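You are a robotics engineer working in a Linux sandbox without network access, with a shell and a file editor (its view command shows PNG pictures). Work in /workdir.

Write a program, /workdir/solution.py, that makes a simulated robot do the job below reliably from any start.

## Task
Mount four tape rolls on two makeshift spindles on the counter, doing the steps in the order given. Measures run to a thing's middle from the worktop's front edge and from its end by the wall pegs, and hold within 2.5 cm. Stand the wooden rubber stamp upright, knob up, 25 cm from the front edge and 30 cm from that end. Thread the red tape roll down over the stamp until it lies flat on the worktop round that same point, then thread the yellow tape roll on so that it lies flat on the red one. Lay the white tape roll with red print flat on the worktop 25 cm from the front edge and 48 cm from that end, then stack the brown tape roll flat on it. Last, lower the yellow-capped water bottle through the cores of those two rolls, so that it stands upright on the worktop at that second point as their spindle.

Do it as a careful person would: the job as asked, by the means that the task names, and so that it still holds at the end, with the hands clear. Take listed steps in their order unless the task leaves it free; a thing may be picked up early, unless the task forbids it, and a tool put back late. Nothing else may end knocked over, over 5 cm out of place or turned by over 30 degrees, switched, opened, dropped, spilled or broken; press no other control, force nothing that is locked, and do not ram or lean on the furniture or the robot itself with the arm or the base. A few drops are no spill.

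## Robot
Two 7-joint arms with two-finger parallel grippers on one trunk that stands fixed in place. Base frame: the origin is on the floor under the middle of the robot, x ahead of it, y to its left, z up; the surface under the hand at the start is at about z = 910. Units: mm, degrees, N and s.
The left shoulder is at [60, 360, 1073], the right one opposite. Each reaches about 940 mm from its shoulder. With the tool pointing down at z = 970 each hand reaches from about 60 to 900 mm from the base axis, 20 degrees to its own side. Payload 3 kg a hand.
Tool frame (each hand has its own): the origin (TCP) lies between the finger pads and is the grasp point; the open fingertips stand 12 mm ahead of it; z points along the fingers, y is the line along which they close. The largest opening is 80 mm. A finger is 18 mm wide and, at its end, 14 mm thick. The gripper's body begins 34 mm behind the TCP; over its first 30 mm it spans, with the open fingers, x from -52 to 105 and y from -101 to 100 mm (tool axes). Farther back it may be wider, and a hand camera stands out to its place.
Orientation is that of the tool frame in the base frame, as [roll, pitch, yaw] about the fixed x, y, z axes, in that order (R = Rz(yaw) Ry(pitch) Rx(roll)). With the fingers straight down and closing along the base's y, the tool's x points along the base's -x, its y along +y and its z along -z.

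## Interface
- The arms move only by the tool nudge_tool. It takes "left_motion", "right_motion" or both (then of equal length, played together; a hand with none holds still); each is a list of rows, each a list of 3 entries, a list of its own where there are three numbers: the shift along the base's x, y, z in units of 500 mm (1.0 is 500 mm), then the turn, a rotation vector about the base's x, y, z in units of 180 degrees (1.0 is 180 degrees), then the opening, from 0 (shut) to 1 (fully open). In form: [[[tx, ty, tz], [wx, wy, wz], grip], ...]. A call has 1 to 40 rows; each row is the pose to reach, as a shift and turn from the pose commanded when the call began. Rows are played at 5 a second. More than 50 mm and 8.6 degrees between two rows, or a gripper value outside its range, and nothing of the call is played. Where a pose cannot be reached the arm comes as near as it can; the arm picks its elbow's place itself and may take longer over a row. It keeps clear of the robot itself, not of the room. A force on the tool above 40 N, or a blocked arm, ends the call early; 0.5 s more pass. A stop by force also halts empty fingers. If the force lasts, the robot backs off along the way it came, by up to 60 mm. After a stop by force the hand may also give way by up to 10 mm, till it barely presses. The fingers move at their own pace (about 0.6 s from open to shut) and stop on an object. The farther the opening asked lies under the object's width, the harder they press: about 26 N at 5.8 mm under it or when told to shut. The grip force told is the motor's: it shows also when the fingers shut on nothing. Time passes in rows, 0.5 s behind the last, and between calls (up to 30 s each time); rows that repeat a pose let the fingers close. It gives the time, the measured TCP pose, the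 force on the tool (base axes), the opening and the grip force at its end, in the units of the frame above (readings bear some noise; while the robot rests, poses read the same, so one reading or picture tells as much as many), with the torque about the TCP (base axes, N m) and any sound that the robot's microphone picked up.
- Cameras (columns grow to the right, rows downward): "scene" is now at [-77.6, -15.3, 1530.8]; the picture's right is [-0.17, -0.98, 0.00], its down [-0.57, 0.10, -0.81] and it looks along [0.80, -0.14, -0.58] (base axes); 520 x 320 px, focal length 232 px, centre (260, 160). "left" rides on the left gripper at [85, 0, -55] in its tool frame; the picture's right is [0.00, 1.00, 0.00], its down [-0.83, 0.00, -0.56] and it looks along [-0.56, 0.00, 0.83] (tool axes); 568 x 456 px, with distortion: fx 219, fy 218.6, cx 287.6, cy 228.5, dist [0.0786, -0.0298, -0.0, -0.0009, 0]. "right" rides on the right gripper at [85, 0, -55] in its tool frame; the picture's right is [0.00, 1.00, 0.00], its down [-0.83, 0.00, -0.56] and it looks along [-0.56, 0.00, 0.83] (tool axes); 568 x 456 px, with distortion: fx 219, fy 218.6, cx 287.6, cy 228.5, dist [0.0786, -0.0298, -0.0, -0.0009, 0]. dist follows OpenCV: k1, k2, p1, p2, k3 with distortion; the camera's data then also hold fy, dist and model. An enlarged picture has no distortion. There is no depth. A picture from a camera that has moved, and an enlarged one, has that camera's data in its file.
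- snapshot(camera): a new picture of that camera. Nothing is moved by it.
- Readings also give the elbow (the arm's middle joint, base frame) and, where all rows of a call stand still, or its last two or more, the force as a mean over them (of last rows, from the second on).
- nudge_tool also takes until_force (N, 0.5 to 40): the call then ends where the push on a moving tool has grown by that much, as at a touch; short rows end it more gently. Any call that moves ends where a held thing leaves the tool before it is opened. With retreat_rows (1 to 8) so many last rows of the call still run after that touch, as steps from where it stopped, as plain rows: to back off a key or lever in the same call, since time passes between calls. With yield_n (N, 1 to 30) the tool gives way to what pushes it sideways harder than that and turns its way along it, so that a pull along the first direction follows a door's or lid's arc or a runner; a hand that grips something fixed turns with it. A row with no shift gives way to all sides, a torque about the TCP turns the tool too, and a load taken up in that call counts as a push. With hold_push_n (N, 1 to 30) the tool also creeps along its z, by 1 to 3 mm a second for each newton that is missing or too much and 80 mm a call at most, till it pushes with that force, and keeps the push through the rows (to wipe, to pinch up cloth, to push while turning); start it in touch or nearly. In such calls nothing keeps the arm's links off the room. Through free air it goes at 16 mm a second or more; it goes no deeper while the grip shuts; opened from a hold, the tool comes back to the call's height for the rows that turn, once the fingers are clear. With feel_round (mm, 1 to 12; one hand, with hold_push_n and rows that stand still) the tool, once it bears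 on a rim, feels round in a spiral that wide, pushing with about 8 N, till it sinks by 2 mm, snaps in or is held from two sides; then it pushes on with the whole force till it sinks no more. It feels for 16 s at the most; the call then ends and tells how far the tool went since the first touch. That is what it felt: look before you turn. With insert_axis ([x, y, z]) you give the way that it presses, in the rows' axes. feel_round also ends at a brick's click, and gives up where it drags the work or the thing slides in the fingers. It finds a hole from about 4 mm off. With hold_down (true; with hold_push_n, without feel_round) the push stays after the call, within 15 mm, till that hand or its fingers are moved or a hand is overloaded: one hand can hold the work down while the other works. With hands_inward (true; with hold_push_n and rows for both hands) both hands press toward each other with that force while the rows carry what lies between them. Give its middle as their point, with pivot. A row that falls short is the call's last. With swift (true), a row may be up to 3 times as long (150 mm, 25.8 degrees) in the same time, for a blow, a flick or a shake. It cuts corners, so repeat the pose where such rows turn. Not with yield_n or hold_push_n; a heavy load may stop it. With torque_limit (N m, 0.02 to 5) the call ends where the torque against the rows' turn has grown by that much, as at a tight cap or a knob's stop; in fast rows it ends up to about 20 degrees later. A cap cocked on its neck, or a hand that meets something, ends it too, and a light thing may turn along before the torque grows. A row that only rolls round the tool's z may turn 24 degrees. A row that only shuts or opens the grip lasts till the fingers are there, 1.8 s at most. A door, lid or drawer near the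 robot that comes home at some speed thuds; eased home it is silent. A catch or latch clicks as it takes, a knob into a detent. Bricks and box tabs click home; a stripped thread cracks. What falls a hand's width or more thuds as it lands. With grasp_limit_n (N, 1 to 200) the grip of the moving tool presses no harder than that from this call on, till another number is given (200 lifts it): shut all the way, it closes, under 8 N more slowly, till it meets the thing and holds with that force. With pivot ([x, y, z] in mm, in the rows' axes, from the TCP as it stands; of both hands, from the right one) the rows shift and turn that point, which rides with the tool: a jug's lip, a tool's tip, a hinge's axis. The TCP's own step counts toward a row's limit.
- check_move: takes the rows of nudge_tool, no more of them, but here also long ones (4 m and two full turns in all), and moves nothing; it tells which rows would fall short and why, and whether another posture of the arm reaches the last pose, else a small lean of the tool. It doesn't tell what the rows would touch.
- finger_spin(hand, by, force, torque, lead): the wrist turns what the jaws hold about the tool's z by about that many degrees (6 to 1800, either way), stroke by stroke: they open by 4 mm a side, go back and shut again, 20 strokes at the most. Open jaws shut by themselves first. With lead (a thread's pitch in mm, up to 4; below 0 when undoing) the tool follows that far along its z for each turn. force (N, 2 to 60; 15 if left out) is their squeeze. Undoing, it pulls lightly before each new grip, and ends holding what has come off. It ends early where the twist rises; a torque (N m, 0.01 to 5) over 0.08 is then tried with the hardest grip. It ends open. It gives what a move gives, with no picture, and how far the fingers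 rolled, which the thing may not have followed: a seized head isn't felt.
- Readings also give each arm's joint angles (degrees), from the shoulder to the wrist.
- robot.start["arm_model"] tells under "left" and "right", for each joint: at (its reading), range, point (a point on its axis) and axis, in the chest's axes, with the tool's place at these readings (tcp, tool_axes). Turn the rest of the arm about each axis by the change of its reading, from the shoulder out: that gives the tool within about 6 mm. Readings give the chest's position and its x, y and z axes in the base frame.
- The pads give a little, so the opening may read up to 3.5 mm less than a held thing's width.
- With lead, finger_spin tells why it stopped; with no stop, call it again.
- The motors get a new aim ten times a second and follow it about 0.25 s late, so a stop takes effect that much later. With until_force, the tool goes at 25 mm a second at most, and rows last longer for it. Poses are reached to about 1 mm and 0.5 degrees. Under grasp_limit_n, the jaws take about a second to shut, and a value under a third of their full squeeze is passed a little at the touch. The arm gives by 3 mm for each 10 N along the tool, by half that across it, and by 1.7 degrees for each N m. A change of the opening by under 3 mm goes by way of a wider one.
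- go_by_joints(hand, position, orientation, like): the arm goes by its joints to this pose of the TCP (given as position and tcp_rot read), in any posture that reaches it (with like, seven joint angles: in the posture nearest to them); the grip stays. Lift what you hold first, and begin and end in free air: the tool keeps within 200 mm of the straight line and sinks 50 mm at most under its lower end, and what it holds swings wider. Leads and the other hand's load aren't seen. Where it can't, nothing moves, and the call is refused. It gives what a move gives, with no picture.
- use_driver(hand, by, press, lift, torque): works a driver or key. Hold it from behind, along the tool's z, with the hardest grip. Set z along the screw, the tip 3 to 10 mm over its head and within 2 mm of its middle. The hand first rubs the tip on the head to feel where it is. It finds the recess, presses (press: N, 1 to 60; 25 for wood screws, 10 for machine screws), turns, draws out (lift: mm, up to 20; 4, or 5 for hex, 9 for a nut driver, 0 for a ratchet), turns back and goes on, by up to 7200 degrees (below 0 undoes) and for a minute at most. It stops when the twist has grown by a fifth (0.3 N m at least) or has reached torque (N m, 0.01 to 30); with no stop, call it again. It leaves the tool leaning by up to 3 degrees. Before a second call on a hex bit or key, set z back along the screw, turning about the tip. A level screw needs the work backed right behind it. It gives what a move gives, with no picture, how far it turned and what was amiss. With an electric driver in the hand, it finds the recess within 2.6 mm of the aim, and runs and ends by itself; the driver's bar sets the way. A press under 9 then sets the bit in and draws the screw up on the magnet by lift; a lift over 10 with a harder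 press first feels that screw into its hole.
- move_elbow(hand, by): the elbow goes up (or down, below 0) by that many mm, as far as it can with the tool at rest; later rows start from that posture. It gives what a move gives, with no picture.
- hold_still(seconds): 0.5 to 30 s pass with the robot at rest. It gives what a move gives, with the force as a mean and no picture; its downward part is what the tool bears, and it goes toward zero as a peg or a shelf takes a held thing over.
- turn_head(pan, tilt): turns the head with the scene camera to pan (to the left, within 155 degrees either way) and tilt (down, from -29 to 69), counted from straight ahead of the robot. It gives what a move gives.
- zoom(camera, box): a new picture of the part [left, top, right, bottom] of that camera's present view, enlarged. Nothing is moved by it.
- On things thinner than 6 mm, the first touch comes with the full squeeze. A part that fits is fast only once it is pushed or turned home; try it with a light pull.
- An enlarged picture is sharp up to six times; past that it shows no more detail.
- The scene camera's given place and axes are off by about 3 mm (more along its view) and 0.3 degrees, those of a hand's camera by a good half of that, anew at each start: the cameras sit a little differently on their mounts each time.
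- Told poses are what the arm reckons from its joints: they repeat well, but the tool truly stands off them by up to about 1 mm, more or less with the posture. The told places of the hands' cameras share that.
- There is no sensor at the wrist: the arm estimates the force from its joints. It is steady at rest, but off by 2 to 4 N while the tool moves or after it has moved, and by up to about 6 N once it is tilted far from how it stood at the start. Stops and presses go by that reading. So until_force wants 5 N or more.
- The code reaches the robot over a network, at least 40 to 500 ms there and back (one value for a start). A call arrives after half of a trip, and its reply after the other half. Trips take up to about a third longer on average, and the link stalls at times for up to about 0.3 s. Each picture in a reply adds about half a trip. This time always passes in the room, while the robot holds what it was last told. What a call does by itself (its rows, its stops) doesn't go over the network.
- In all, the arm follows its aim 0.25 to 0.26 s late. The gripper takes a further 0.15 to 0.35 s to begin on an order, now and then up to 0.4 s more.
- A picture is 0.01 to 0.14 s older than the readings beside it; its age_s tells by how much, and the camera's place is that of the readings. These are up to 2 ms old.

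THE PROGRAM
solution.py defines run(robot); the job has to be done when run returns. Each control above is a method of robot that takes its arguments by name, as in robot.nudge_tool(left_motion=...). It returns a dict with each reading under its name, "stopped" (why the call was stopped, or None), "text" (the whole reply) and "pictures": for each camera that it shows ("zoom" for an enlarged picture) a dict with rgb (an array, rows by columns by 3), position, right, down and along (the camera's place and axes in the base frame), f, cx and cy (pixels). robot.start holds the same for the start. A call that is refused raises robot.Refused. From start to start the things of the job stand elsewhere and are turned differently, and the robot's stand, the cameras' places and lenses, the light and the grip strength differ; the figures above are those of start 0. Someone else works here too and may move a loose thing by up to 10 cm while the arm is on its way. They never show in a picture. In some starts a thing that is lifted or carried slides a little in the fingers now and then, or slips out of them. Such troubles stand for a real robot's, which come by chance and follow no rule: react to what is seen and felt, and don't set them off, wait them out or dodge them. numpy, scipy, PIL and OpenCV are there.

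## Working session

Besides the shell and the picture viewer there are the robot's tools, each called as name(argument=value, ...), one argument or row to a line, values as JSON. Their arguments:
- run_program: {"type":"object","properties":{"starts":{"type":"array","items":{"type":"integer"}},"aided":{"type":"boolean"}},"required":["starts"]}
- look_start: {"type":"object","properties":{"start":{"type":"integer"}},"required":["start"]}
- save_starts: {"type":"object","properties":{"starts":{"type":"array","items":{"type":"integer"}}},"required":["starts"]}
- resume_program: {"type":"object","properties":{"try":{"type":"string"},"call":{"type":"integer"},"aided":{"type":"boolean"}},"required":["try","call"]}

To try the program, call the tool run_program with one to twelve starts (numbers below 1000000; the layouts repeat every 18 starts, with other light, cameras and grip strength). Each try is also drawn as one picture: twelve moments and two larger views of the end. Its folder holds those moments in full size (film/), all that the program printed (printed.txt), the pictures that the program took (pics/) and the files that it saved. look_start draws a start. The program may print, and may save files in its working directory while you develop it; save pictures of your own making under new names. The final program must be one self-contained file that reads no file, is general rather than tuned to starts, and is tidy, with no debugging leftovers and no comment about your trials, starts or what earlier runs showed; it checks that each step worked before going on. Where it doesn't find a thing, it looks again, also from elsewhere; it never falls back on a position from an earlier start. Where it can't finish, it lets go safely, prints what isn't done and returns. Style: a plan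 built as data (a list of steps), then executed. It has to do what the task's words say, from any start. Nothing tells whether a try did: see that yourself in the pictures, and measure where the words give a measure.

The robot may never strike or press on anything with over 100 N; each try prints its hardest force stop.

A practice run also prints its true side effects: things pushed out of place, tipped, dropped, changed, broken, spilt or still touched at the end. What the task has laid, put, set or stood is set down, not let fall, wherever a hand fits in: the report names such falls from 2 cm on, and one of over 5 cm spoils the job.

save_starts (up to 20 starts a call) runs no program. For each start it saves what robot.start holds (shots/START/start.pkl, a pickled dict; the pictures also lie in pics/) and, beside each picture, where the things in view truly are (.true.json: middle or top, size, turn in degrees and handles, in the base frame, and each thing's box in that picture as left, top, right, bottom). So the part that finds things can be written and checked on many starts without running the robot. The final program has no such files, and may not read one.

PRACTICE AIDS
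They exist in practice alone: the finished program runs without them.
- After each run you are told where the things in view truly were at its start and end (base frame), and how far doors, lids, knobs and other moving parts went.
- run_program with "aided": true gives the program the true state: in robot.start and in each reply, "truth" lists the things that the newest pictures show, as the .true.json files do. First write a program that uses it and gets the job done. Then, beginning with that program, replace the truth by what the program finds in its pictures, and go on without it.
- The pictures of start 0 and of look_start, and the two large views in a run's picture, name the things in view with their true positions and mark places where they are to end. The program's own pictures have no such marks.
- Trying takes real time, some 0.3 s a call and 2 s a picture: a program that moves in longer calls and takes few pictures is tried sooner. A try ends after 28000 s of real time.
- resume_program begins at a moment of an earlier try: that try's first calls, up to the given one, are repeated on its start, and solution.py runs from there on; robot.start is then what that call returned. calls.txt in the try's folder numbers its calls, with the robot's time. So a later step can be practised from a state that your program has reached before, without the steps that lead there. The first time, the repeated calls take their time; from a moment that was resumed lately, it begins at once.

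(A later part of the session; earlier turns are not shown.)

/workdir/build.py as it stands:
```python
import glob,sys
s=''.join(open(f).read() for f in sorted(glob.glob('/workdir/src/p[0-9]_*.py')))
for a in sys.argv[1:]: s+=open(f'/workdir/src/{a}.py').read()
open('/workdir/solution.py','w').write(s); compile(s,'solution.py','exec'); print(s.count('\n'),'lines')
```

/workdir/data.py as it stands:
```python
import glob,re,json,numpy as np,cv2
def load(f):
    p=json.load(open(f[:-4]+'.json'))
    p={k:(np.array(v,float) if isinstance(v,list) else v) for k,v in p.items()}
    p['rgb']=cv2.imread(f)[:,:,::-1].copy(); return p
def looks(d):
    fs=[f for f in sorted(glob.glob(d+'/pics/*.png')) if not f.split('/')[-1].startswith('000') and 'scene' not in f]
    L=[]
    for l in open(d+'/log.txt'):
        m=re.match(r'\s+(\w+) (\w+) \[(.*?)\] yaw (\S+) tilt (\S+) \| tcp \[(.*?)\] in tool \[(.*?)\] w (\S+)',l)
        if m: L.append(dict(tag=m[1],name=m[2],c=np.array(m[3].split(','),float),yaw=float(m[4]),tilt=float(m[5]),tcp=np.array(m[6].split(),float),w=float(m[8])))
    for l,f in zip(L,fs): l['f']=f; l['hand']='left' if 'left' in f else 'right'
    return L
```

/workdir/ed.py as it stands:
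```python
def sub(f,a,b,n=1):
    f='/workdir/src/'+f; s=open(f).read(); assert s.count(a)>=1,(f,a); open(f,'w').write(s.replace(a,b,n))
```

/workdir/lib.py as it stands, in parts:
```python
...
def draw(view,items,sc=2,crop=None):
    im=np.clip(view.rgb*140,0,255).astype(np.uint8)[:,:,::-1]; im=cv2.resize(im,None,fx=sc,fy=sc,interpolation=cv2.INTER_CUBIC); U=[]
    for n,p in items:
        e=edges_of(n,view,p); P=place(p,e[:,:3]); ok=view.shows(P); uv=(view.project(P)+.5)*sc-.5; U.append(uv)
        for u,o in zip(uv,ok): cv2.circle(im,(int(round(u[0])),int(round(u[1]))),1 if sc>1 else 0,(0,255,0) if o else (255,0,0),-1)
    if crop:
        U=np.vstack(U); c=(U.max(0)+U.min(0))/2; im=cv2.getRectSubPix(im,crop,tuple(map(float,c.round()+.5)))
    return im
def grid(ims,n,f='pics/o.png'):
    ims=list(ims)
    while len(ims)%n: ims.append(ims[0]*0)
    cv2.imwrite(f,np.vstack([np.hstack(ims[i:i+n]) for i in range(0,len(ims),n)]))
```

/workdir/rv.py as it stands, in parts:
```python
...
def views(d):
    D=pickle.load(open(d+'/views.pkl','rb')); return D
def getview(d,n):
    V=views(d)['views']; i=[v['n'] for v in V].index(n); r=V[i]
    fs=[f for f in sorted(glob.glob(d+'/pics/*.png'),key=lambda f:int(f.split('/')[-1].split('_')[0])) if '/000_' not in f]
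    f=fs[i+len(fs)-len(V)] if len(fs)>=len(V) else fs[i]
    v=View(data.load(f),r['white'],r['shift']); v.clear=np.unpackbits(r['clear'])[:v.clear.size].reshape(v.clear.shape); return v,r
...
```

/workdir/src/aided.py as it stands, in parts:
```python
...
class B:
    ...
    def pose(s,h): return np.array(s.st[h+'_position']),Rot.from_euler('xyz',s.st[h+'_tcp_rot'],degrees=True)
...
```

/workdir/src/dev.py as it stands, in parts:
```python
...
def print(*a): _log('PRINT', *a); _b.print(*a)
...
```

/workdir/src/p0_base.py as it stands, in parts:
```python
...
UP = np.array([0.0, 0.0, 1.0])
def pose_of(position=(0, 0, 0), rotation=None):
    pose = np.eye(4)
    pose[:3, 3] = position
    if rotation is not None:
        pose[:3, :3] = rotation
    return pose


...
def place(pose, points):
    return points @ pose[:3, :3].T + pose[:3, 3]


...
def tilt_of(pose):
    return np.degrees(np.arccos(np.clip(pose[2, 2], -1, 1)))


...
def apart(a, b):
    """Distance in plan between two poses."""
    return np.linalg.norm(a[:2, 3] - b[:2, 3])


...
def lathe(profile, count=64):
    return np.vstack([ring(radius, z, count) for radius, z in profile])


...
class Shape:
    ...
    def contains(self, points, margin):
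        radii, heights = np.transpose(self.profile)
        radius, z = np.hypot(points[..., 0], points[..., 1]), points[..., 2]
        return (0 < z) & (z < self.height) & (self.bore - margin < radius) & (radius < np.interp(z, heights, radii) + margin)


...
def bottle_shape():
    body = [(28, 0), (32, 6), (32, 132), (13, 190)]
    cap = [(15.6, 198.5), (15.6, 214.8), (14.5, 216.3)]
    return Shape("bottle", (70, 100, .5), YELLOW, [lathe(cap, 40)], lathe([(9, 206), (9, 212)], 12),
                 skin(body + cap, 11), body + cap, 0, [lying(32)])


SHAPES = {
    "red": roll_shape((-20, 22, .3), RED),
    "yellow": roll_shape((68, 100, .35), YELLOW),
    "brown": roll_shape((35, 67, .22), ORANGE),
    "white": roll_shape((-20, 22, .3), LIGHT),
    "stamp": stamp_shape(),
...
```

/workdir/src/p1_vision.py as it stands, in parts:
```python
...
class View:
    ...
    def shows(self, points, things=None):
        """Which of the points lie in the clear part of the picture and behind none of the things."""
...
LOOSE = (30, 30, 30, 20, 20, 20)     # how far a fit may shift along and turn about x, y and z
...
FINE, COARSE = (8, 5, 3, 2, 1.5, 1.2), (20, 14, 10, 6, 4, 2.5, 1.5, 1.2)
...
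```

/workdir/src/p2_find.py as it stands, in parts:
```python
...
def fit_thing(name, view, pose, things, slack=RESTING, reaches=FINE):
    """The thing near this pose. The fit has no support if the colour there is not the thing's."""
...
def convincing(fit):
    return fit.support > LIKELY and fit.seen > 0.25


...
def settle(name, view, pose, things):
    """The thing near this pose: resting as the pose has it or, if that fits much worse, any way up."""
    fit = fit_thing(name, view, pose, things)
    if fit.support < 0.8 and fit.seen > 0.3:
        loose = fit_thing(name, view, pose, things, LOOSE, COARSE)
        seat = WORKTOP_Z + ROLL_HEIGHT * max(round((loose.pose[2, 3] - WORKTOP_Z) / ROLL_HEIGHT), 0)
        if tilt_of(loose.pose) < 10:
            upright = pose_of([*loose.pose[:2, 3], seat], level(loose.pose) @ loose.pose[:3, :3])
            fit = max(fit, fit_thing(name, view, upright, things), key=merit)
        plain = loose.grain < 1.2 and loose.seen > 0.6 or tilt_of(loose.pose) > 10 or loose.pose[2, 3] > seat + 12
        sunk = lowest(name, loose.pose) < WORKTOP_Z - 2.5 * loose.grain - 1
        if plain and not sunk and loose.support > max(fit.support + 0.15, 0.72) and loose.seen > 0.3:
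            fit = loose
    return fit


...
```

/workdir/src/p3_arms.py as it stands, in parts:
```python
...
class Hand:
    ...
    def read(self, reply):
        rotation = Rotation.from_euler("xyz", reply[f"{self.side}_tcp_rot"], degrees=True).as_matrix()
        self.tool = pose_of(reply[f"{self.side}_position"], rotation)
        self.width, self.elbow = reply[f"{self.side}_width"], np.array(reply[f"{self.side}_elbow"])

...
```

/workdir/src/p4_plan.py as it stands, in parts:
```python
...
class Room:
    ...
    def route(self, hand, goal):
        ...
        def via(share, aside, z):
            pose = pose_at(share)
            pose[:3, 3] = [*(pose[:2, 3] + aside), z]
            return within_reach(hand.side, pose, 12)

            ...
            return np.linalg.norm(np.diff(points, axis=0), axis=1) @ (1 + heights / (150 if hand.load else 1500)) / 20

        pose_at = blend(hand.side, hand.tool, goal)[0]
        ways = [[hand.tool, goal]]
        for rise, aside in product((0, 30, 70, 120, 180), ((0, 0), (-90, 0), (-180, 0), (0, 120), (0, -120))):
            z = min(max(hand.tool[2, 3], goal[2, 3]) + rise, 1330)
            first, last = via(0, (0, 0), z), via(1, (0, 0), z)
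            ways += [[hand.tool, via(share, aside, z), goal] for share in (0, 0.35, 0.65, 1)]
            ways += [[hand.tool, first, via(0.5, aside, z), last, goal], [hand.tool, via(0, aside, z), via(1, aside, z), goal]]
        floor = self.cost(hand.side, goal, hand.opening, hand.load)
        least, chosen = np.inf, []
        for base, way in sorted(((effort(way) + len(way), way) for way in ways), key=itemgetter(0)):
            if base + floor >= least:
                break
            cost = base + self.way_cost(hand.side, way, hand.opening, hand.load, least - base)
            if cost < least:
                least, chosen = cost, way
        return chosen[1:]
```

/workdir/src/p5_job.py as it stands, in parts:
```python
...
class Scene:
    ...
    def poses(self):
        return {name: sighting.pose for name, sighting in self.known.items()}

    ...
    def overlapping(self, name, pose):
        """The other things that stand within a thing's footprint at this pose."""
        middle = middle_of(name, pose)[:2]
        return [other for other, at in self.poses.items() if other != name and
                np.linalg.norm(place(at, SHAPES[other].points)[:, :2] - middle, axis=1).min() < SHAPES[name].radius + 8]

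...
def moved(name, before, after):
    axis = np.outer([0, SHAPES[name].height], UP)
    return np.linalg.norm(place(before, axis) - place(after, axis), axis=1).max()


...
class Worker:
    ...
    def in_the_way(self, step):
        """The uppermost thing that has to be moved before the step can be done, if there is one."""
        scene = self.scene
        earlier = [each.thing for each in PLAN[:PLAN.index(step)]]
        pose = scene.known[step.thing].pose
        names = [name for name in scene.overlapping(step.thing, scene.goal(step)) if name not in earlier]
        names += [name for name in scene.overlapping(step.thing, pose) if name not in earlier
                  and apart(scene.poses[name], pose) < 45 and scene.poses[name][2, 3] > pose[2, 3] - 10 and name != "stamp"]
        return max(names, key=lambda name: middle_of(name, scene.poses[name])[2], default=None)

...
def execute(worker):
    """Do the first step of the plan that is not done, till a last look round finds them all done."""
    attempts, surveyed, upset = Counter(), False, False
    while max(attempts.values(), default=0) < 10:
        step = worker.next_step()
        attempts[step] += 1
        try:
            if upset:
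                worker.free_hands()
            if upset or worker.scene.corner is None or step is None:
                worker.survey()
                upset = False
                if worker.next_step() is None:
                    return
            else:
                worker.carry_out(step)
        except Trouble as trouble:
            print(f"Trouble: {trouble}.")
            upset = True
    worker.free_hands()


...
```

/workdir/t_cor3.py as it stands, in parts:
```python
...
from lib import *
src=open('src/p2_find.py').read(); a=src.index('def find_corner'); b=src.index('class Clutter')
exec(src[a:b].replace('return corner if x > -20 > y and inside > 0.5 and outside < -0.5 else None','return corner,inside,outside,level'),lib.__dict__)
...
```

```bash
cd /workdir && grep -E "white|STEP|SURVEY|brown" runs/027_start9/log.txt | awk '$1>=84 && $1<=230' | cut -c1-150 | head -50
```

```text
 84  129.2       held white tcp in thing [ 27.7 -33.7  35. ] [ 727.2 -132.2  912. ] t0.3 sup 0.92 ERR [0.  0.8 2. ] truetilt 1
 87  132.8       saw white [ 726.9 -132.1  910.3] t0.0 sup 0.93 seen 0.95 err 0.9 ERR [0.9 0.9 0.3] truetilt 0
 87  132.8       saw brown [ 754.8 -272.7  909.6] t0.0 sup 1.00 seen 0.58 err 2.2 ERR [ 0.8 -0.7 -0.4] truetilt 0
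 87  132.8 STEP brown
 87  132.8   grip brown right (0, 43.7, 36) 0 cost 23.1 cpu 0.6
 87  132.8   grip brown right (0, 43.7, 36) 0 cost 23.1 cpu 0.6
 89  138.0       saw brown [ 754.1 -271.8  910.2] t0.1 sup 0.93 seen 0.90 err 0.9 ERR [0.1 0.1 0.2] truetilt 0
 89  138.0       (saw) white [ 726.4 -131.5  910.2] t0.0 sup 0.82 seen 0.65 err 1.9 ERR [0.3 1.5 0.2] truetilt 0
 89  138.0  pick_up brown
 94  145.2       held brown tcp in thing [-37.4  20.6  35.5] [ 754.4 -270.9  942.7] t0.1 sup 0.91 ERR [-0.5  0.   0.7] truetilt 0
 97  148.8       held brown tcp in thing [-38.5  19.6  35.4] [ 727.2 -131.7  991.9] t0.3 sup 0.87 ERR [0.3 0.3 0.9] truetilt 0
 97  148.8       (saw) white [ 726.2 -132.4  910.3] t0.0 sup 1.00 seen 0.40 err 1.3 ERR [0.1 0.6 0.3] truetilt 0
 98  148.8       (saw) white [ 726.2 -132.4  910.3] t0.0 sup 1.00 seen 0.40 err 1.3 ERR [0.1 0.6 0.3] truetilt 0
102  153.8       held brown tcp in thing [-38.4  20.5  35.6] [ 727.3 -131.8  961.2] t0.2 sup 0.85 ERR [0.2 0.2 1.2] truetilt 0
105  157.2       saw brown [ 726.6 -131.6  960.3] t0.0 sup 0.95 seen 0.93 err 0.8 ERR [-0.4  0.4  0.3] truetilt 0
105  157.2       (saw) white [ 726.  -132.4  910.3] t0.0 sup 0.68 seen 0.37 err 1.5 ERR [-0.   0.6  0.3] truetilt 0
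105  157.2 STEP bottle
119  181.0 SURVEY
130  198.4 STEP bottle
148  239.3 STEP bottle
166  269.6       (saw) brown [ 724.5 -133.   960.1] t0.0 sup 0.98 seen 0.53 err 1.6 ERR [-2.5 -1.   0.1] truetilt 0
166  269.6 SURVEY
178  288.6       saw white [ 742.1 -119.4  919.6] t16.8 sup 0.79 seen 0.32 err 7.1 ERR [ 8.9 13.1  8.5] truetilt 0
178  288.6 STEP white
180  293.0       (saw) brown [ 724.7 -132.4  960.1] t0.0 sup 1.00 seen 0.54 err 1.7 ERR [-2.3 -0.4  0.1] truetilt 0
195  317.0 STEP white
195  317.0  clear_away brown
195  317.0   grip brown right (0, -43.7, 36) 0 cost 23.9 cpu 0.3
198  322.7       saw brown [ 726.6 -131.5  960.5] t0.1 sup 0.96 seen 0.91 err 0.9 ERR [-0.4  0.5  0.5] truetilt 0
198  322.7  pick_up brown
203  329.9       held brown tcp in thing [ 37.5 -23.1  35.5] [ 726.3 -130.8  997. ] t0.4 sup 0.78 ERR [0.2 1.2 2. ] truetilt 0
206  334.1       held brown tcp in thing [ 37.4 -23.8  35.6] [ 731.8 -282.4  941.2] t0.4 sup 0.77 ERR [-0.3  0.7  1.2] truetilt 0
210  338.6       held brown tcp in thing [ 37.4 -23.8  35.6] [ 731.6 -282.8  912. ] t0.4 sup 0.79 ERR [-0.2  1.2  2. ] truetilt 1
213  342.3       saw brown [ 732.  -282.8  910.4] t0.0 sup 0.97 seen 0.94 err 0.8 ERR [0.  1.1 0.4] truetilt 0
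213  342.3       MISSED white 0.23469387755102042
213  342.3       saw white [ 727. -130.  910.] t0.0 sup 0.83 seen 0.63 err 2.6 ERR [1. 3. 0.] truetilt 0
213  342.3       find white True cpu 0.3
213  342.3 STEP brown
213  342.3   grip brown right (0, -43.7, 36) 0 cost 23.3 cpu 0.5
213  342.3  inspect white
213  342.3   grip white right (0, -43.7, 36) 0 cost 24.3 cpu 0.3
215  345.8       saw white [ 725.9 -132.   910.3] t0.0 sup 0.95 seen 0.95 err 0.8 ERR [-0.1  1.   0.3] truetilt 0
215  345.8       saw brown [ 731.5 -284.1  910.5] t0.0 sup 0.96 seen 0.54 err 1.0 ERR [-0.6 -0.1  0.5] truetilt 0
215  345.8   grip brown right (0, -43.7, 36) 0 cost 23.2 cpu 0.6
217  348.7       saw brown [ 732.1 -283.   910.6] t0.1 sup 0.97 seen 0.92 err 0.9 ERR [0.1 1.  0.6] truetilt 0
217  348.7  pick_up brown
222  355.9       held brown tcp in thing [ 37.7 -22.9  35.8] [ 732.2 -283.1  943.1] t0.4 sup 0.79 ERR [0. 1. 1.] truetilt 0
225  359.7       held brown tcp in thing [ 29.5 -33.3  35.6] [ 725.6 -132.   992.4] t0.2 sup 0.80 ERR [-0.4  0.9  1.4] truetilt 0
225  359.7       (saw) white [ 725.9 -131.9  910.3] t0.1 sup 0.96 seen 0.39 err 1.4 ERR [-0.1  1.1  0.3] truetilt 0
226  359.7       (saw) white [ 725.9 -131.9  910.3] t0.1 sup 0.96 seen 0.39 err 1.4 ERR [-0.1  1.1  0.3] truetilt 0
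```

```bash
cd /workdir && cat > t_false.py <<'E'
from rv import *
from multiprocessing import Pool
def job(d):
    out=[]; V=views(d)['views']; log=open(d+'/log.txt').read()
    for r in V[5:]:
        try: v,_=getview(d,r['n'])
        except Exception as e: continue
        P=r['poses']
        for n,p in P.items():
            if r['load'] and r['load'][0]==n: continue
            f=settle(n,v,p,P)
            if convincing(f):
                m=moved(n,p,f.pose)
                if m>2.5*f.error+1 and m>4: out.append((d[5:],r['n'],n,'moved %.0f tilt %.0f sup %.2f seen %.2f err %.1f'%(m,tilt_of(f.pose),f.support,f.seen,f.error)))
            elif f.seen>0.5 and f.support<0.42: out.append((d[5:],r['n'],n,'MISS sup %.2f seen %.2f'%(f.support,f.seen)))
    return out
if __name__=='__main__':
    ds=[d for d in sorted(glob.glob('runs/01[2-5]_*')+glob.glob('runs/027_start9')) if glob.glob(d+'/views.pkl')]
    with Pool(2) as p:
        for o in p.imap(job,ds):
            for l in o: print(*l,flush=True)
E
grep -o "load=self.load.*" src/dev.py | cut -c1-200; OMP_NUM_THREADS=1 timeout 570 python3 t_false.py | tee o.txt | head -70
```

```text
load=self.load and (self.load.name, self.load.seat), poses=_S['w'].scene.poses, truth=_S['truth']))
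012_start1 25 stamp MISS sup 0.00 seen 1.00
012_start1 29 brown moved 13 tilt 0 sup 0.81 seen 0.79 err 4.3
012_start1 29 stamp MISS sup 0.00 seen 1.00
012_start1 31 brown moved 16 tilt 0 sup 0.86 seen 1.00 err 2.4
012_start1 33 brown moved 15 tilt 0 sup 0.79 seen 0.59 err 4.8
012_start1 33 stamp MISS sup 0.00 seen 0.98
012_start1 43 white moved 8 tilt 0 sup 0.98 seen 1.00 err 2.1
012_start1 51 white MISS sup 0.41 seen 0.52
012_start1 56 yellow MISS sup 0.00 seen 0.61
012_start1 59 stamp MISS sup 0.00 seen 1.00
012_start1 78 brown MISS sup 0.00 seen 0.68
012_start1 78 stamp MISS sup 0.00 seen 0.75
012_start1 107 brown moved 4 tilt 0 sup 0.96 seen 0.94 err 0.8
012_start1 141 bottle moved 6 tilt 0 sup 0.81 seen 1.00 err 1.4
012_start2 30 stamp moved 31 tilt 0 sup 0.75 seen 0.61 err 2.5
012_start2 32 stamp MISS sup 0.00 seen 1.00
012_start2 34 stamp moved 31 tilt 0 sup 0.99 seen 1.00 err 2.9
012_start2 47 yellow MISS sup 0.00 seen 0.65
012_start2 50 stamp MISS sup 0.00 seen 1.00
012_start2 69 stamp MISS sup 0.00 seen 0.72
012_start2 140 bottle moved 5 tilt 0 sup 0.97 seen 1.00 err 1.4
012_start3 38 yellow MISS sup 0.00 seen 0.58
012_start3 41 stamp MISS sup 0.00 seen 1.00
012_start3 60 stamp MISS sup 0.00 seen 0.77
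012_start3 124 bottle moved 12 tilt 3 sup 0.95 seen 1.00 err 1.4
012_start4 18 yellow MISS sup 0.00 seen 0.80
012_start4 38 yellow MISS sup 0.00 seen 0.58
012_start4 41 white moved 41 tilt 0 sup 0.73 seen 1.00 err 4.2
012_start4 41 stamp MISS sup 0.00 seen 1.00
012_start4 60 stamp MISS sup 0.00 seen 0.84
012_start4 94 white moved 16 tilt 0 sup 0.93 seen 0.95 err 0.8
012_start4 133 bottle moved 5 tilt 0 sup 0.82 seen 1.00 err 1.4
012_start5 34 yellow MISS sup 0.00 seen 0.54
012_start5 37 stamp MISS sup 0.00 seen 1.00
012_start5 56 stamp MISS sup 0.00 seen 0.74
012_start5 93 white MISS sup 0.41 seen 0.99
012_start5 119 bottle moved 12 tilt 3 sup 0.96 seen 1.00 err 1.4
012_start6 18 white MISS sup 0.00 seen 0.58
012_start6 21 brown moved 13 tilt 0 sup 0.81 seen 1.00 err 3.2
012_start6 37 white moved 40 tilt 0 sup 0.66 seen 0.82 err 4.2
012_start6 37 stamp MISS sup 0.00 seen 1.00
012_start6 38 brown moved 12 tilt 0 sup 0.81 seen 1.00 err 3.2
012_start6 56 stamp MISS sup 0.00 seen 0.82
012_start6 94 white MISS sup 0.41 seen 0.97
012_start6 128 bottle moved 6 tilt 0 sup 0.96 seen 1.00 err 1.4
013_start10 20 yellow MISS sup 0.00 seen 0.53
013_start10 38 yellow MISS sup 0.00 seen 0.57
013_start10 41 stamp MISS sup 0.00 seen 1.00
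013_start10 60 stamp MISS sup 0.00 seen 0.84
013_start10 123 bottle moved 5 tilt 2 sup 0.96 seen 1.00 err 1.3
013_start11 25 stamp MISS sup 0.00 seen 0.53
013_start11 27 stamp MISS sup 0.00 seen 0.82
013_start11 29 stamp MISS sup 0.00 seen 1.00
013_start11 31 stamp MISS sup 0.00 seen 1.00
013_start11 33 stamp MISS sup 0.00 seen 1.00
013_start11 35 stamp moved 5 tilt 0 sup 0.78 seen 1.00 err 0.9
013_start11 56 yellow MISS sup 0.00 seen 0.88
013_start11 59 stamp MISS sup 0.00 seen 1.00
013_start11 68 stamp moved 5 tilt 0 sup 0.90 seen 0.70 err 1.0
013_start11 78 stamp MISS sup 0.00 seen 0.68
013_start12 38 yellow MISS sup 0.00 seen 0.56
013_start12 41 stamp MISS sup 0.00 seen 1.00
013_start12 47 stamp MISS sup 0.41 seen 0.78
013_start12 60 stamp MISS sup 0.00 seen 0.69
013_start12 123 bottle moved 5 tilt 2 sup 0.96 seen 1.00 err 1.3
013_start7 38 yellow MISS sup 0.00 seen 0.55
013_start7 41 stamp MISS sup 0.00 seen 1.00
013_start7 60 stamp MISS sup 0.00 seen 0.78
013_start7 68 white MISS sup 0.41 seen 0.57
013_start7 117 bottle moved 5 tilt 2 sup 0.95 seen 1.00 err 1.3Traceback (most recent call last):
  File "/workdir/t_false.py", line 21, in <module>
    for l in o: print(*l,flush=True)
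                ~~~~~^^^^^^^^^^^^^^^
BrokenPipeError: [Errno 32] Broken pipe
Exception ignored on flushing sys.stdout:
BrokenPipeError: [Errno 32] Broken pipe
```

```bash
cd /workdir && sed -i 's/    for r in V\[5:\]:/    for r in [r for i,r in enumerate(V) if i>=len(V)-6 or "027" in d and 165<r["n"]<179]:/' t_false.py && OMP_NUM_THREADS=1 timeout 570 python3 t_false.py > o.txt; wc -l o.txt; head -40 o.txt
```

```text
18 o.txt
012_start1 141 bottle moved 6 tilt 0 sup 0.81 seen 1.00 err 1.4
012_start2 140 bottle moved 5 tilt 0 sup 0.97 seen 1.00 err 1.4
012_start3 124 bottle moved 12 tilt 3 sup 0.95 seen 1.00 err 1.4
012_start4 133 bottle moved 5 tilt 0 sup 0.82 seen 1.00 err 1.4
012_start5 119 bottle moved 12 tilt 3 sup 0.96 seen 1.00 err 1.4
012_start6 128 bottle moved 6 tilt 0 sup 0.96 seen 1.00 err 1.4
013_start10 123 bottle moved 5 tilt 2 sup 0.96 seen 1.00 err 1.3
013_start12 123 bottle moved 5 tilt 2 sup 0.96 seen 1.00 err 1.3
013_start8 123 bottle moved 5 tilt 2 sup 0.96 seen 1.00 err 1.3
014_start14 123 bottle moved 5 tilt 2 sup 0.95 seen 1.00 err 1.3
014_start17 124 bottle moved 4 tilt 1 sup 0.96 seen 1.00 err 1.3
014_start19 122 bottle moved 6 tilt 2 sup 0.95 seen 1.00 err 1.3
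014_start20 123 bottle moved 5 tilt 2 sup 0.96 seen 1.00 err 1.3
015_start23 150 bottle moved 7 tilt 2 sup 0.95 seen 1.00 err 2.1
015_start24 119 bottle moved 5 tilt 2 sup 0.97 seen 1.00 err 1.3
015_start25 123 bottle moved 4 tilt 2 sup 0.96 seen 1.00 err 1.2
027_start9 166 bottle moved 5 tilt 2 sup 0.96 seen 1.00 err 1.3
027_start9 178 white moved 22 tilt 17 sup 0.79 seen 0.32 err 7.1
```

```bash
cd /workdir && grep -h -E "saw (bottle|white|brown|red|yellow|stamp) .* t([1-9][0-9]?)\.[0-9] " runs/01[2-5]_*/log.txt runs/02[5-7]_*/log.txt | grep -v "truetilt [6-9][0-9]" | cut -c1-140 | awk '{$1="";$2="";print}' | sort -k1,2 | head -50; python3 rv.py runs/012_start3 124; python3 - <<'E'
from rv import *
ims=[]
for d,n in (('012_start3',124),('012_start5',119),('014_start14',123)):
    v,r=getview('runs/'+d,n); P=r['poses']; p=P['bottle']
    p0=pose_of([*p[:2,3],910]); a=fit_thing('bottle',v,p0,P); b=settle('bottle',v,p0,P)
    print(d,a.pose[:3,3],a.support,a.seen,b.pose[:3,3],tilt_of(b.pose),b.support,b.grain,[t['centre'] for t in r['truth'] if 'bottle' in t['name']])
    ims.append(draw(v,[('bottle',a.pose)],2,(560,700)))
grid(ims,3)
E
```

```text
  saw bottle [ 556. -329.2 909.5] t2.0 sup 0.99 seen 1.00 err 1.3 ERR [ 1.5 0.6 -0.6] truetilt 0
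  saw bottle [ 725.4 -129.8 908.7] t1.7 sup 0.96 seen 1.00 err 1.3 ERR [ 0.6 -0.2 -1.3] truetilt 0
  saw bottle [ 728. -130.5 909.8] t1.9 sup 0.96 seen 1.00 err 1.2 ERR [ 0.9 0.1 -0.2] truetilt 0
  saw bottle [ 728.6 -174.1 909.9] t2.2 sup 0.97 seen 1.00 err 1.2 ERR [ 1.2 0.6 -0.1] truetilt 0
  saw bottle [ 728.7 -129.1 909.6] t1.6 sup 0.96 seen 1.00 err 1.3 ERR [ 0. 0.6 -0.4] truetilt 0
  saw bottle [ 729.2 -129.1 910. ] t1.6 sup 0.96 seen 1.00 err 1.3 ERR [ 0.4 0.8 -0.1] truetilt 0
  saw bottle [ 729.6 -178.4 909.5] t1.7 sup 0.97 seen 1.00 err 1.3 ERR [ 1.9 1. -0.6] truetilt 0
  saw bottle [ 729.8 -129.1 909.6] t2.2 sup 0.95 seen 1.00 err 1.3 ERR [ 2.5 1.7 -0.5] truetilt 0
  saw bottle [ 730.5 -129.9 909.4] t1.6 sup 0.96 seen 1.00 err 1.3 ERR [ 0.8 -0.2 -0.6] truetilt 0
  saw bottle [ 730.9 -129. 908.2] t1.5 sup 0.96 seen 1.00 err 1.3 ERR [ 0.5 0.5 -1.8] truetilt 0
  saw bottle [ 731.2 -130.1 909.1] t2.1 sup 0.95 seen 1.00 err 1.3 ERR [ 1.8 0.2 -0.9] truetilt 0
  saw bottle [ 731.5 -128.3 909.5] t2.0 sup 0.96 seen 1.00 err 1.3 ERR [ 2.3 -0.2 -0.6] truetilt 0
  saw bottle [ 731.7 -177.8 909.1] t1.3 sup 0.96 seen 1.00 err 1.3 ERR [ 1.4 0.5 -0.9] truetilt 0
  saw bottle [ 732. -178.4 909.5] t1.9 sup 0.96 seen 1.00 err 1.3 ERR [ 1.8 0.9 -0.6] truetilt 0
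  saw bottle [ 732.2 -126.3 909.7] t3.2 sup 0.93 seen 1.00 err 1.4 ERR [ 2.8 1.3 -0.5] truetilt 0
  saw bottle [ 782.7 -178.6 909.2] t1.7 sup 0.96 seen 1.00 err 1.3 ERR [ 0.8 1.3 -0.8] truetilt 0
  saw bottle [ 783.4 -177.2 909.5] t1.7 sup 0.97 seen 1.00 err 1.3 ERR [ 0.6 1.3 -0.6] truetilt 0
  saw bottle [ 785.6 -178.4 911.4] t2.4 sup 0.95 seen 1.00 err 1.3 ERR [1.5 0.7 1.3] truetilt 0
  saw bottle [ 833.1 -155.5 910.7] t1.8 sup 0.96 seen 1.00 err 1.3 ERR [0.1 1. 0.7] truetilt 0
  saw bottle [ 855.4 -156. 908.3] t1.5 sup 0.97 seen 1.00 err 1.3 ERR [ 0.2 0.4 -1.8] truetilt 0
  saw bottle [ 864.1 -265.2 908.7] t1.5 sup 0.97 seen 1.00 err 1.3 ERR [ 0.8 1.3 -1.4] truetilt 0
  saw bottle [ 864.6 -265.8 908.5] t1.5 sup 0.97 seen 1.00 err 1.3 ERR [ 1.1 1.2 -1.5] truetilt 0
  saw bottle [ 880.1 -169.8 909. ] t2.1 sup 0.99 seen 1.00 err 1.3 ERR [ 1.9 1.1 -1.1] truetilt 0
  saw bottle [ 880.2 -170.3 908.9] t2.1 sup 0.95 seen 1.00 err 1.3 ERR [ 1.9 0.8 -1.1] truetilt 0
  saw bottle [ 880.4 -170.4 908.9] t2.0 sup 0.96 seen 1.00 err 1.3 ERR [ 2.2 0.6 -1.2] truetilt 0
  saw bottle [ 880.7 -169.9 909. ] t2.2 sup 0.95 seen 1.00 err 1.3 ERR [ 2.2 1. -1. ] truetilt 0
  saw bottle [ 900.4 -208.3 910.8] t1.7 sup 0.99 seen 1.00 err 1.3 ERR [ 1.3 -0. 0.8] truetilt 0
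  saw bottle [ 938.5 -249. 911.7] t1.8 sup 0.97 seen 1.00 err 1.3 ERR [1.2 0.3 1.6] truetilt 0
  saw bottle [ 938.6 -249.5 911.6] t1.8 sup 0.95 seen 1.00 err 1.2 ERR [1.2 0.2 1.5] truetilt 0
  saw bottle [729.7 -77.4 909.1] t1.9 sup 0.97 seen 1.00 err 1.3 ERR [ 1.9 0.4 -1. ] truetilt 0
  saw stamp [564.2 67.9 928.6] t20.7 sup 0.77 seen 0.50 err 4.6 ERR [ 5.6 12.1 16.1] truetilt 0
  saw white [ 626.7 -279.4 900.4] t1.2 sup 0.80 seen 0.45 gr 1.2 ERR [ 2.4 -41.9 -9.6] truetilt 0
  saw white [ 632.1 -278.8 900.4] t1.2 sup 0.70 seen 0.40 gr 1.3 ERR [ 7.9 -41.3 -9.6] truetilt 0
  saw white [ 664.1 -334.1 899.2] t1.8 sup 0.85 seen 0.51 gr 1.2 ERR [ 5.4 -38.9 -10.8] truetilt 0
  saw white [ 725.4 -109. 903.3] t1.0 sup 0.79 seen 0.48 gr 0.8 ERR [ 1. 14.8 -6.7] truetilt 0
  saw white [ 742.1 -119.4 919.6] t16.8 sup 0.79 seen 0.32 err 7.1 ERR [ 8.9 13.1 8.5] truetilt 0
012_start3 [ 728.03 -177.88  909.82] 0.7692307692307693 1.0 [ 733.5  -174.09  910.01] 2.697402209470439 0.9625 0.6583017783740752 [[728.0, -178.0, 1016.0]]
012_start5 [ 727.31 -181.44  909.84] 0.7792207792207793 1.0 [ 727.31 -181.44  909.84] 0.005695638156054848 0.7792207792207793 0.6677080668455503 [[728.0, -181.0, 1016.0]]
014_start14 [ 726.18 -132.51  909.52] 0.7564102564102564 1.0 [ 731.44 -130.52  909.13] 2.1069024176172184 0.925 0.6465193993082401 [[726.0, -132.0, 1016.0]]
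```

View /workdir/pics/o.png

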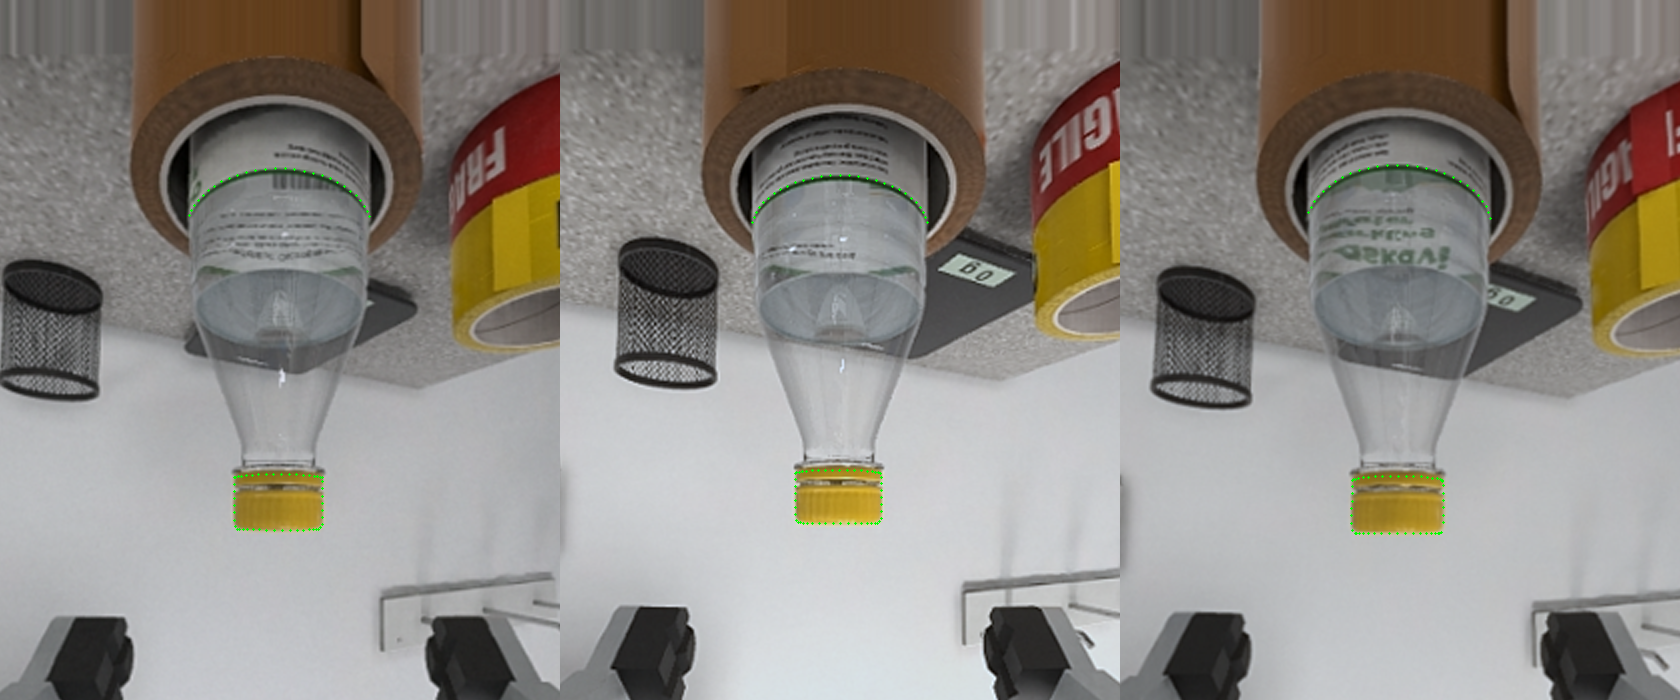

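```bash
cd /workdir && cat > t_cap.py <<'E'
from rv import *
import lib
S=[];F=[];H=[]
for d in sorted(glob.glob('runs/01[3-5]_*'))[::2]:
    V=views(d)['views']
    for r in V[2:5]+V[-12:]:
        t=[t for t in r['truth'] if t['name']=='water bottle']
        if not t or 'bottle' not in r['poses'] and r is not V[2]: continue
        c=np.array(t[0]['centre']); 
        if t[0]['tilt']>0: continue
        v,_=getview(d,r['n']); p=pose_of(c-UP*106)
        if not v.shows(place(p,UP*205)[None])[0]: continue
        dist=np.linalg.norm(v.position-place(p,UP*205))
        (H if r['load'] and r['load'][0]=='bottle' else S if dist<200 else F).append((v,p,{} if r['load'] else r['poses']))
print(len(S),len(F),len(H))
for r0,z0 in ((15.6,198.5),(15.6,197.5),(15.6,197),(15.6,196.5),(15.6,196),(16,197),(16,196.5)):
    SHAPES['bottle'].tinted[0]=lathe([(r0,z0),(15.6,214.8),(14.5,216.3)],40)
    out='%.1f %.1f'%(r0,z0)
    for G in (S,F,H):
        R=[]
        for v,p,P in G:
            a=fit_thing('bottle',v,p,P); b=fit_thing('bottle',v,p,P,LOOSE,FINE)
            if a.seen>.5: R.append((a.support,apart(a.pose,p),b.support,tilt_of(b.pose)))
        out+=' | rest %.2f err %.1f loose %.2f tilt %.1f'%tuple(np.mean(R,0))
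    print(out)
E
python3 t_cap.py
```

```text
23 30 25
15.6 198.5 | rest 0.81 err 0.9 loose 0.97 tilt 1.6 | rest 0.88 err 2.3 loose 0.91 tilt 1.7 | rest 0.71 err 0.9 loose 0.80 tilt 0.3
15.6 197.5 | rest 0.91 err 0.8 loose 0.95 tilt 0.3 | rest 0.90 err 2.2 loose 0.92 tilt 1.0 | rest 0.71 err 0.9 loose 0.79 tilt 0.3
15.6 197.0 | rest 0.87 err 0.9 loose 0.95 tilt 1.4 | rest 0.90 err 2.4 loose 0.92 tilt 1.9 | rest 0.70 err 0.9 loose 0.78 tilt 0.2
15.6 196.5 | rest 0.77 err 1.0 loose 0.95 tilt 2.6 | rest 0.90 err 2.5 loose 0.92 tilt 2.8 | rest 0.67 err 0.9 loose 0.77 tilt 0.2
15.6 196.0 | rest 0.72 err 1.0 loose 0.93 tilt 3.8 | rest 0.88 err 2.7 loose 0.92 tilt 3.9 | rest 0.68 err 0.9 loose 0.80 tilt 0.3
16.0 197.0 | rest 0.84 err 0.9 loose 0.95 tilt 1.8 | rest 0.89 err 2.5 loose 0.91 tilt 2.3 | rest 0.68 err 0.9 loose 0.77 tilt 0.2
16.0 196.5 | rest 0.73 err 1.0 loose 0.93 tilt 3.0 | rest 0.89 err 2.6 loose 0.92 tilt 3.3 | rest 0.68 err 0.9 loose 0.77 tilt 0.2
```

```bash
cd /workdir && python3 - <<'E'
from ed import sub
sub('p0_base.py','(15.6, 198.5)','(15.6, 197.6)')
sub('p2_find.py','''        plain = loose.grain < 1.2 and loose.seen > 0.6 or tilt_of''','''        plain = loose.grain < 1.2 or tilt_of''')
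sub('p2_find.py','''0.72) and loose.seen > 0.3:''','''0.72) and loose.seen > 0.6:''')
E
OMP_NUM_THREADS=1 timeout 570 python3 t_false.py > o.txt; wc -l o.txt; head -20 o.txt; python3 build.py; awk 'length>120{print FILENAME":"FNR": "length}' src/p*.py; python3 -m pyflakes solution.py 2>&1 | head; python3 - <<'E'
import ast,re
s=open('/workdir/solution.py').read(); t=ast.parse(s)
names=set()
for n in ast.walk(t):
    if isinstance(n,(ast.FunctionDef,ast.ClassDef)): names.add(n.name)
    elif isinstance(n,ast.Name) and isinstance(n.ctx,ast.Store): names.add(n.id)
    elif isinstance(n,ast.alias): names.add(n.asname or n.name)
    elif isinstance(n,ast.Attribute) and isinstance(n.ctx,ast.Store): names.add(n.attr)
    elif isinstance(n,ast.arg): names.add(n.arg)
print('used once:',[n for n in names if len(re.findall(r'\b%s\b'%n,s))<2])
E
```

```text
6 o.txt
012_start1 141 bottle moved 6 tilt 0 sup 0.95 seen 1.00 err 1.4
012_start2 140 bottle moved 5 tilt 0 sup 0.97 seen 1.00 err 1.4
012_start3 124 bottle moved 5 tilt 0 sup 0.96 seen 1.00 err 1.3
012_start4 133 bottle moved 5 tilt 0 sup 0.95 seen 1.00 err 1.4
012_start5 119 bottle moved 5 tilt 0 sup 0.96 seen 1.00 err 1.4
012_start6 128 bottle moved 6 tilt 0 sup 0.96 seen 1.00 err 1.4
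1425 lines
src/p0_base.py:153: 125
src/p4_plan.py:111: 127
src/p5_job.py:404: 124
python3.13: No module named pyflakes
used once: ['surveyed']
```

```bash
cd /workdir && python3 - <<'E'
from ed import sub
sub('p5_job.py','attempts, surveyed, upset = Counter(), False, False','attempts, upset = Counter(), False')
sub('p0_base.py','''        return (0 < z) & (z < self.height) & (self.bore - margin < radius) & (radius < np.interp(z, heights, radii) + margin)
''','''        in_wall = (self.bore - margin < radius) & (radius < np.interp(z, heights, radii) + margin)
        return in_wall & (0 < z) & (z < self.height)
''')
sub('p4_plan.py','''            ways += [[hand.tool, first, via(0.5, aside, z), last, goal], [hand.tool, via(0, aside, z), via(1, aside, z), goal]]
''','''            ways += [[hand.tool, first, via(0.5, aside, z), last, goal],
                     [hand.tool, via(0, aside, z), via(1, aside, z), goal]]
''')
sub('p5_job.py','''        names += [name for name in scene.overlapping(step.thing, pose) if name not in earlier
                  and apart(scene.poses[name], pose) < 45 and scene.poses[name][2, 3] > pose[2, 3] - 10 and name != "stamp"]
''','''        names += [name for name in scene.overlapping(step.thing, pose) if name not in [*earlier, "stamp"]
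                  and apart(scene.poses[name], pose) < 45 and scene.poses[name][2, 3] > pose[2, 3] - 10]
''')
E
grep -H "MISSED" runs/01[2-5]_*/log.txt | awk '{print $1,$2,$5}' | sed 's/runs.//;s/.log.txt//' | uniq -c | head -40; python3 build.py; awk 'length>120{print FILENAME":"FNR": "length}' src/p*.py; python3 -c "import solution"; cp solution.py final_v1.py
```

```text
      3 012_start1: 33 stamp
      1 012_start1: 51 white
      1 012_start1: 78 brown
      5 013_start11: 33 stamp
      1 013_start7: 68 white
      1 013_start8: 41 brown
      1 013_start8: 60 brown
      4 015_start23: 32 stamp
1427 lines
```

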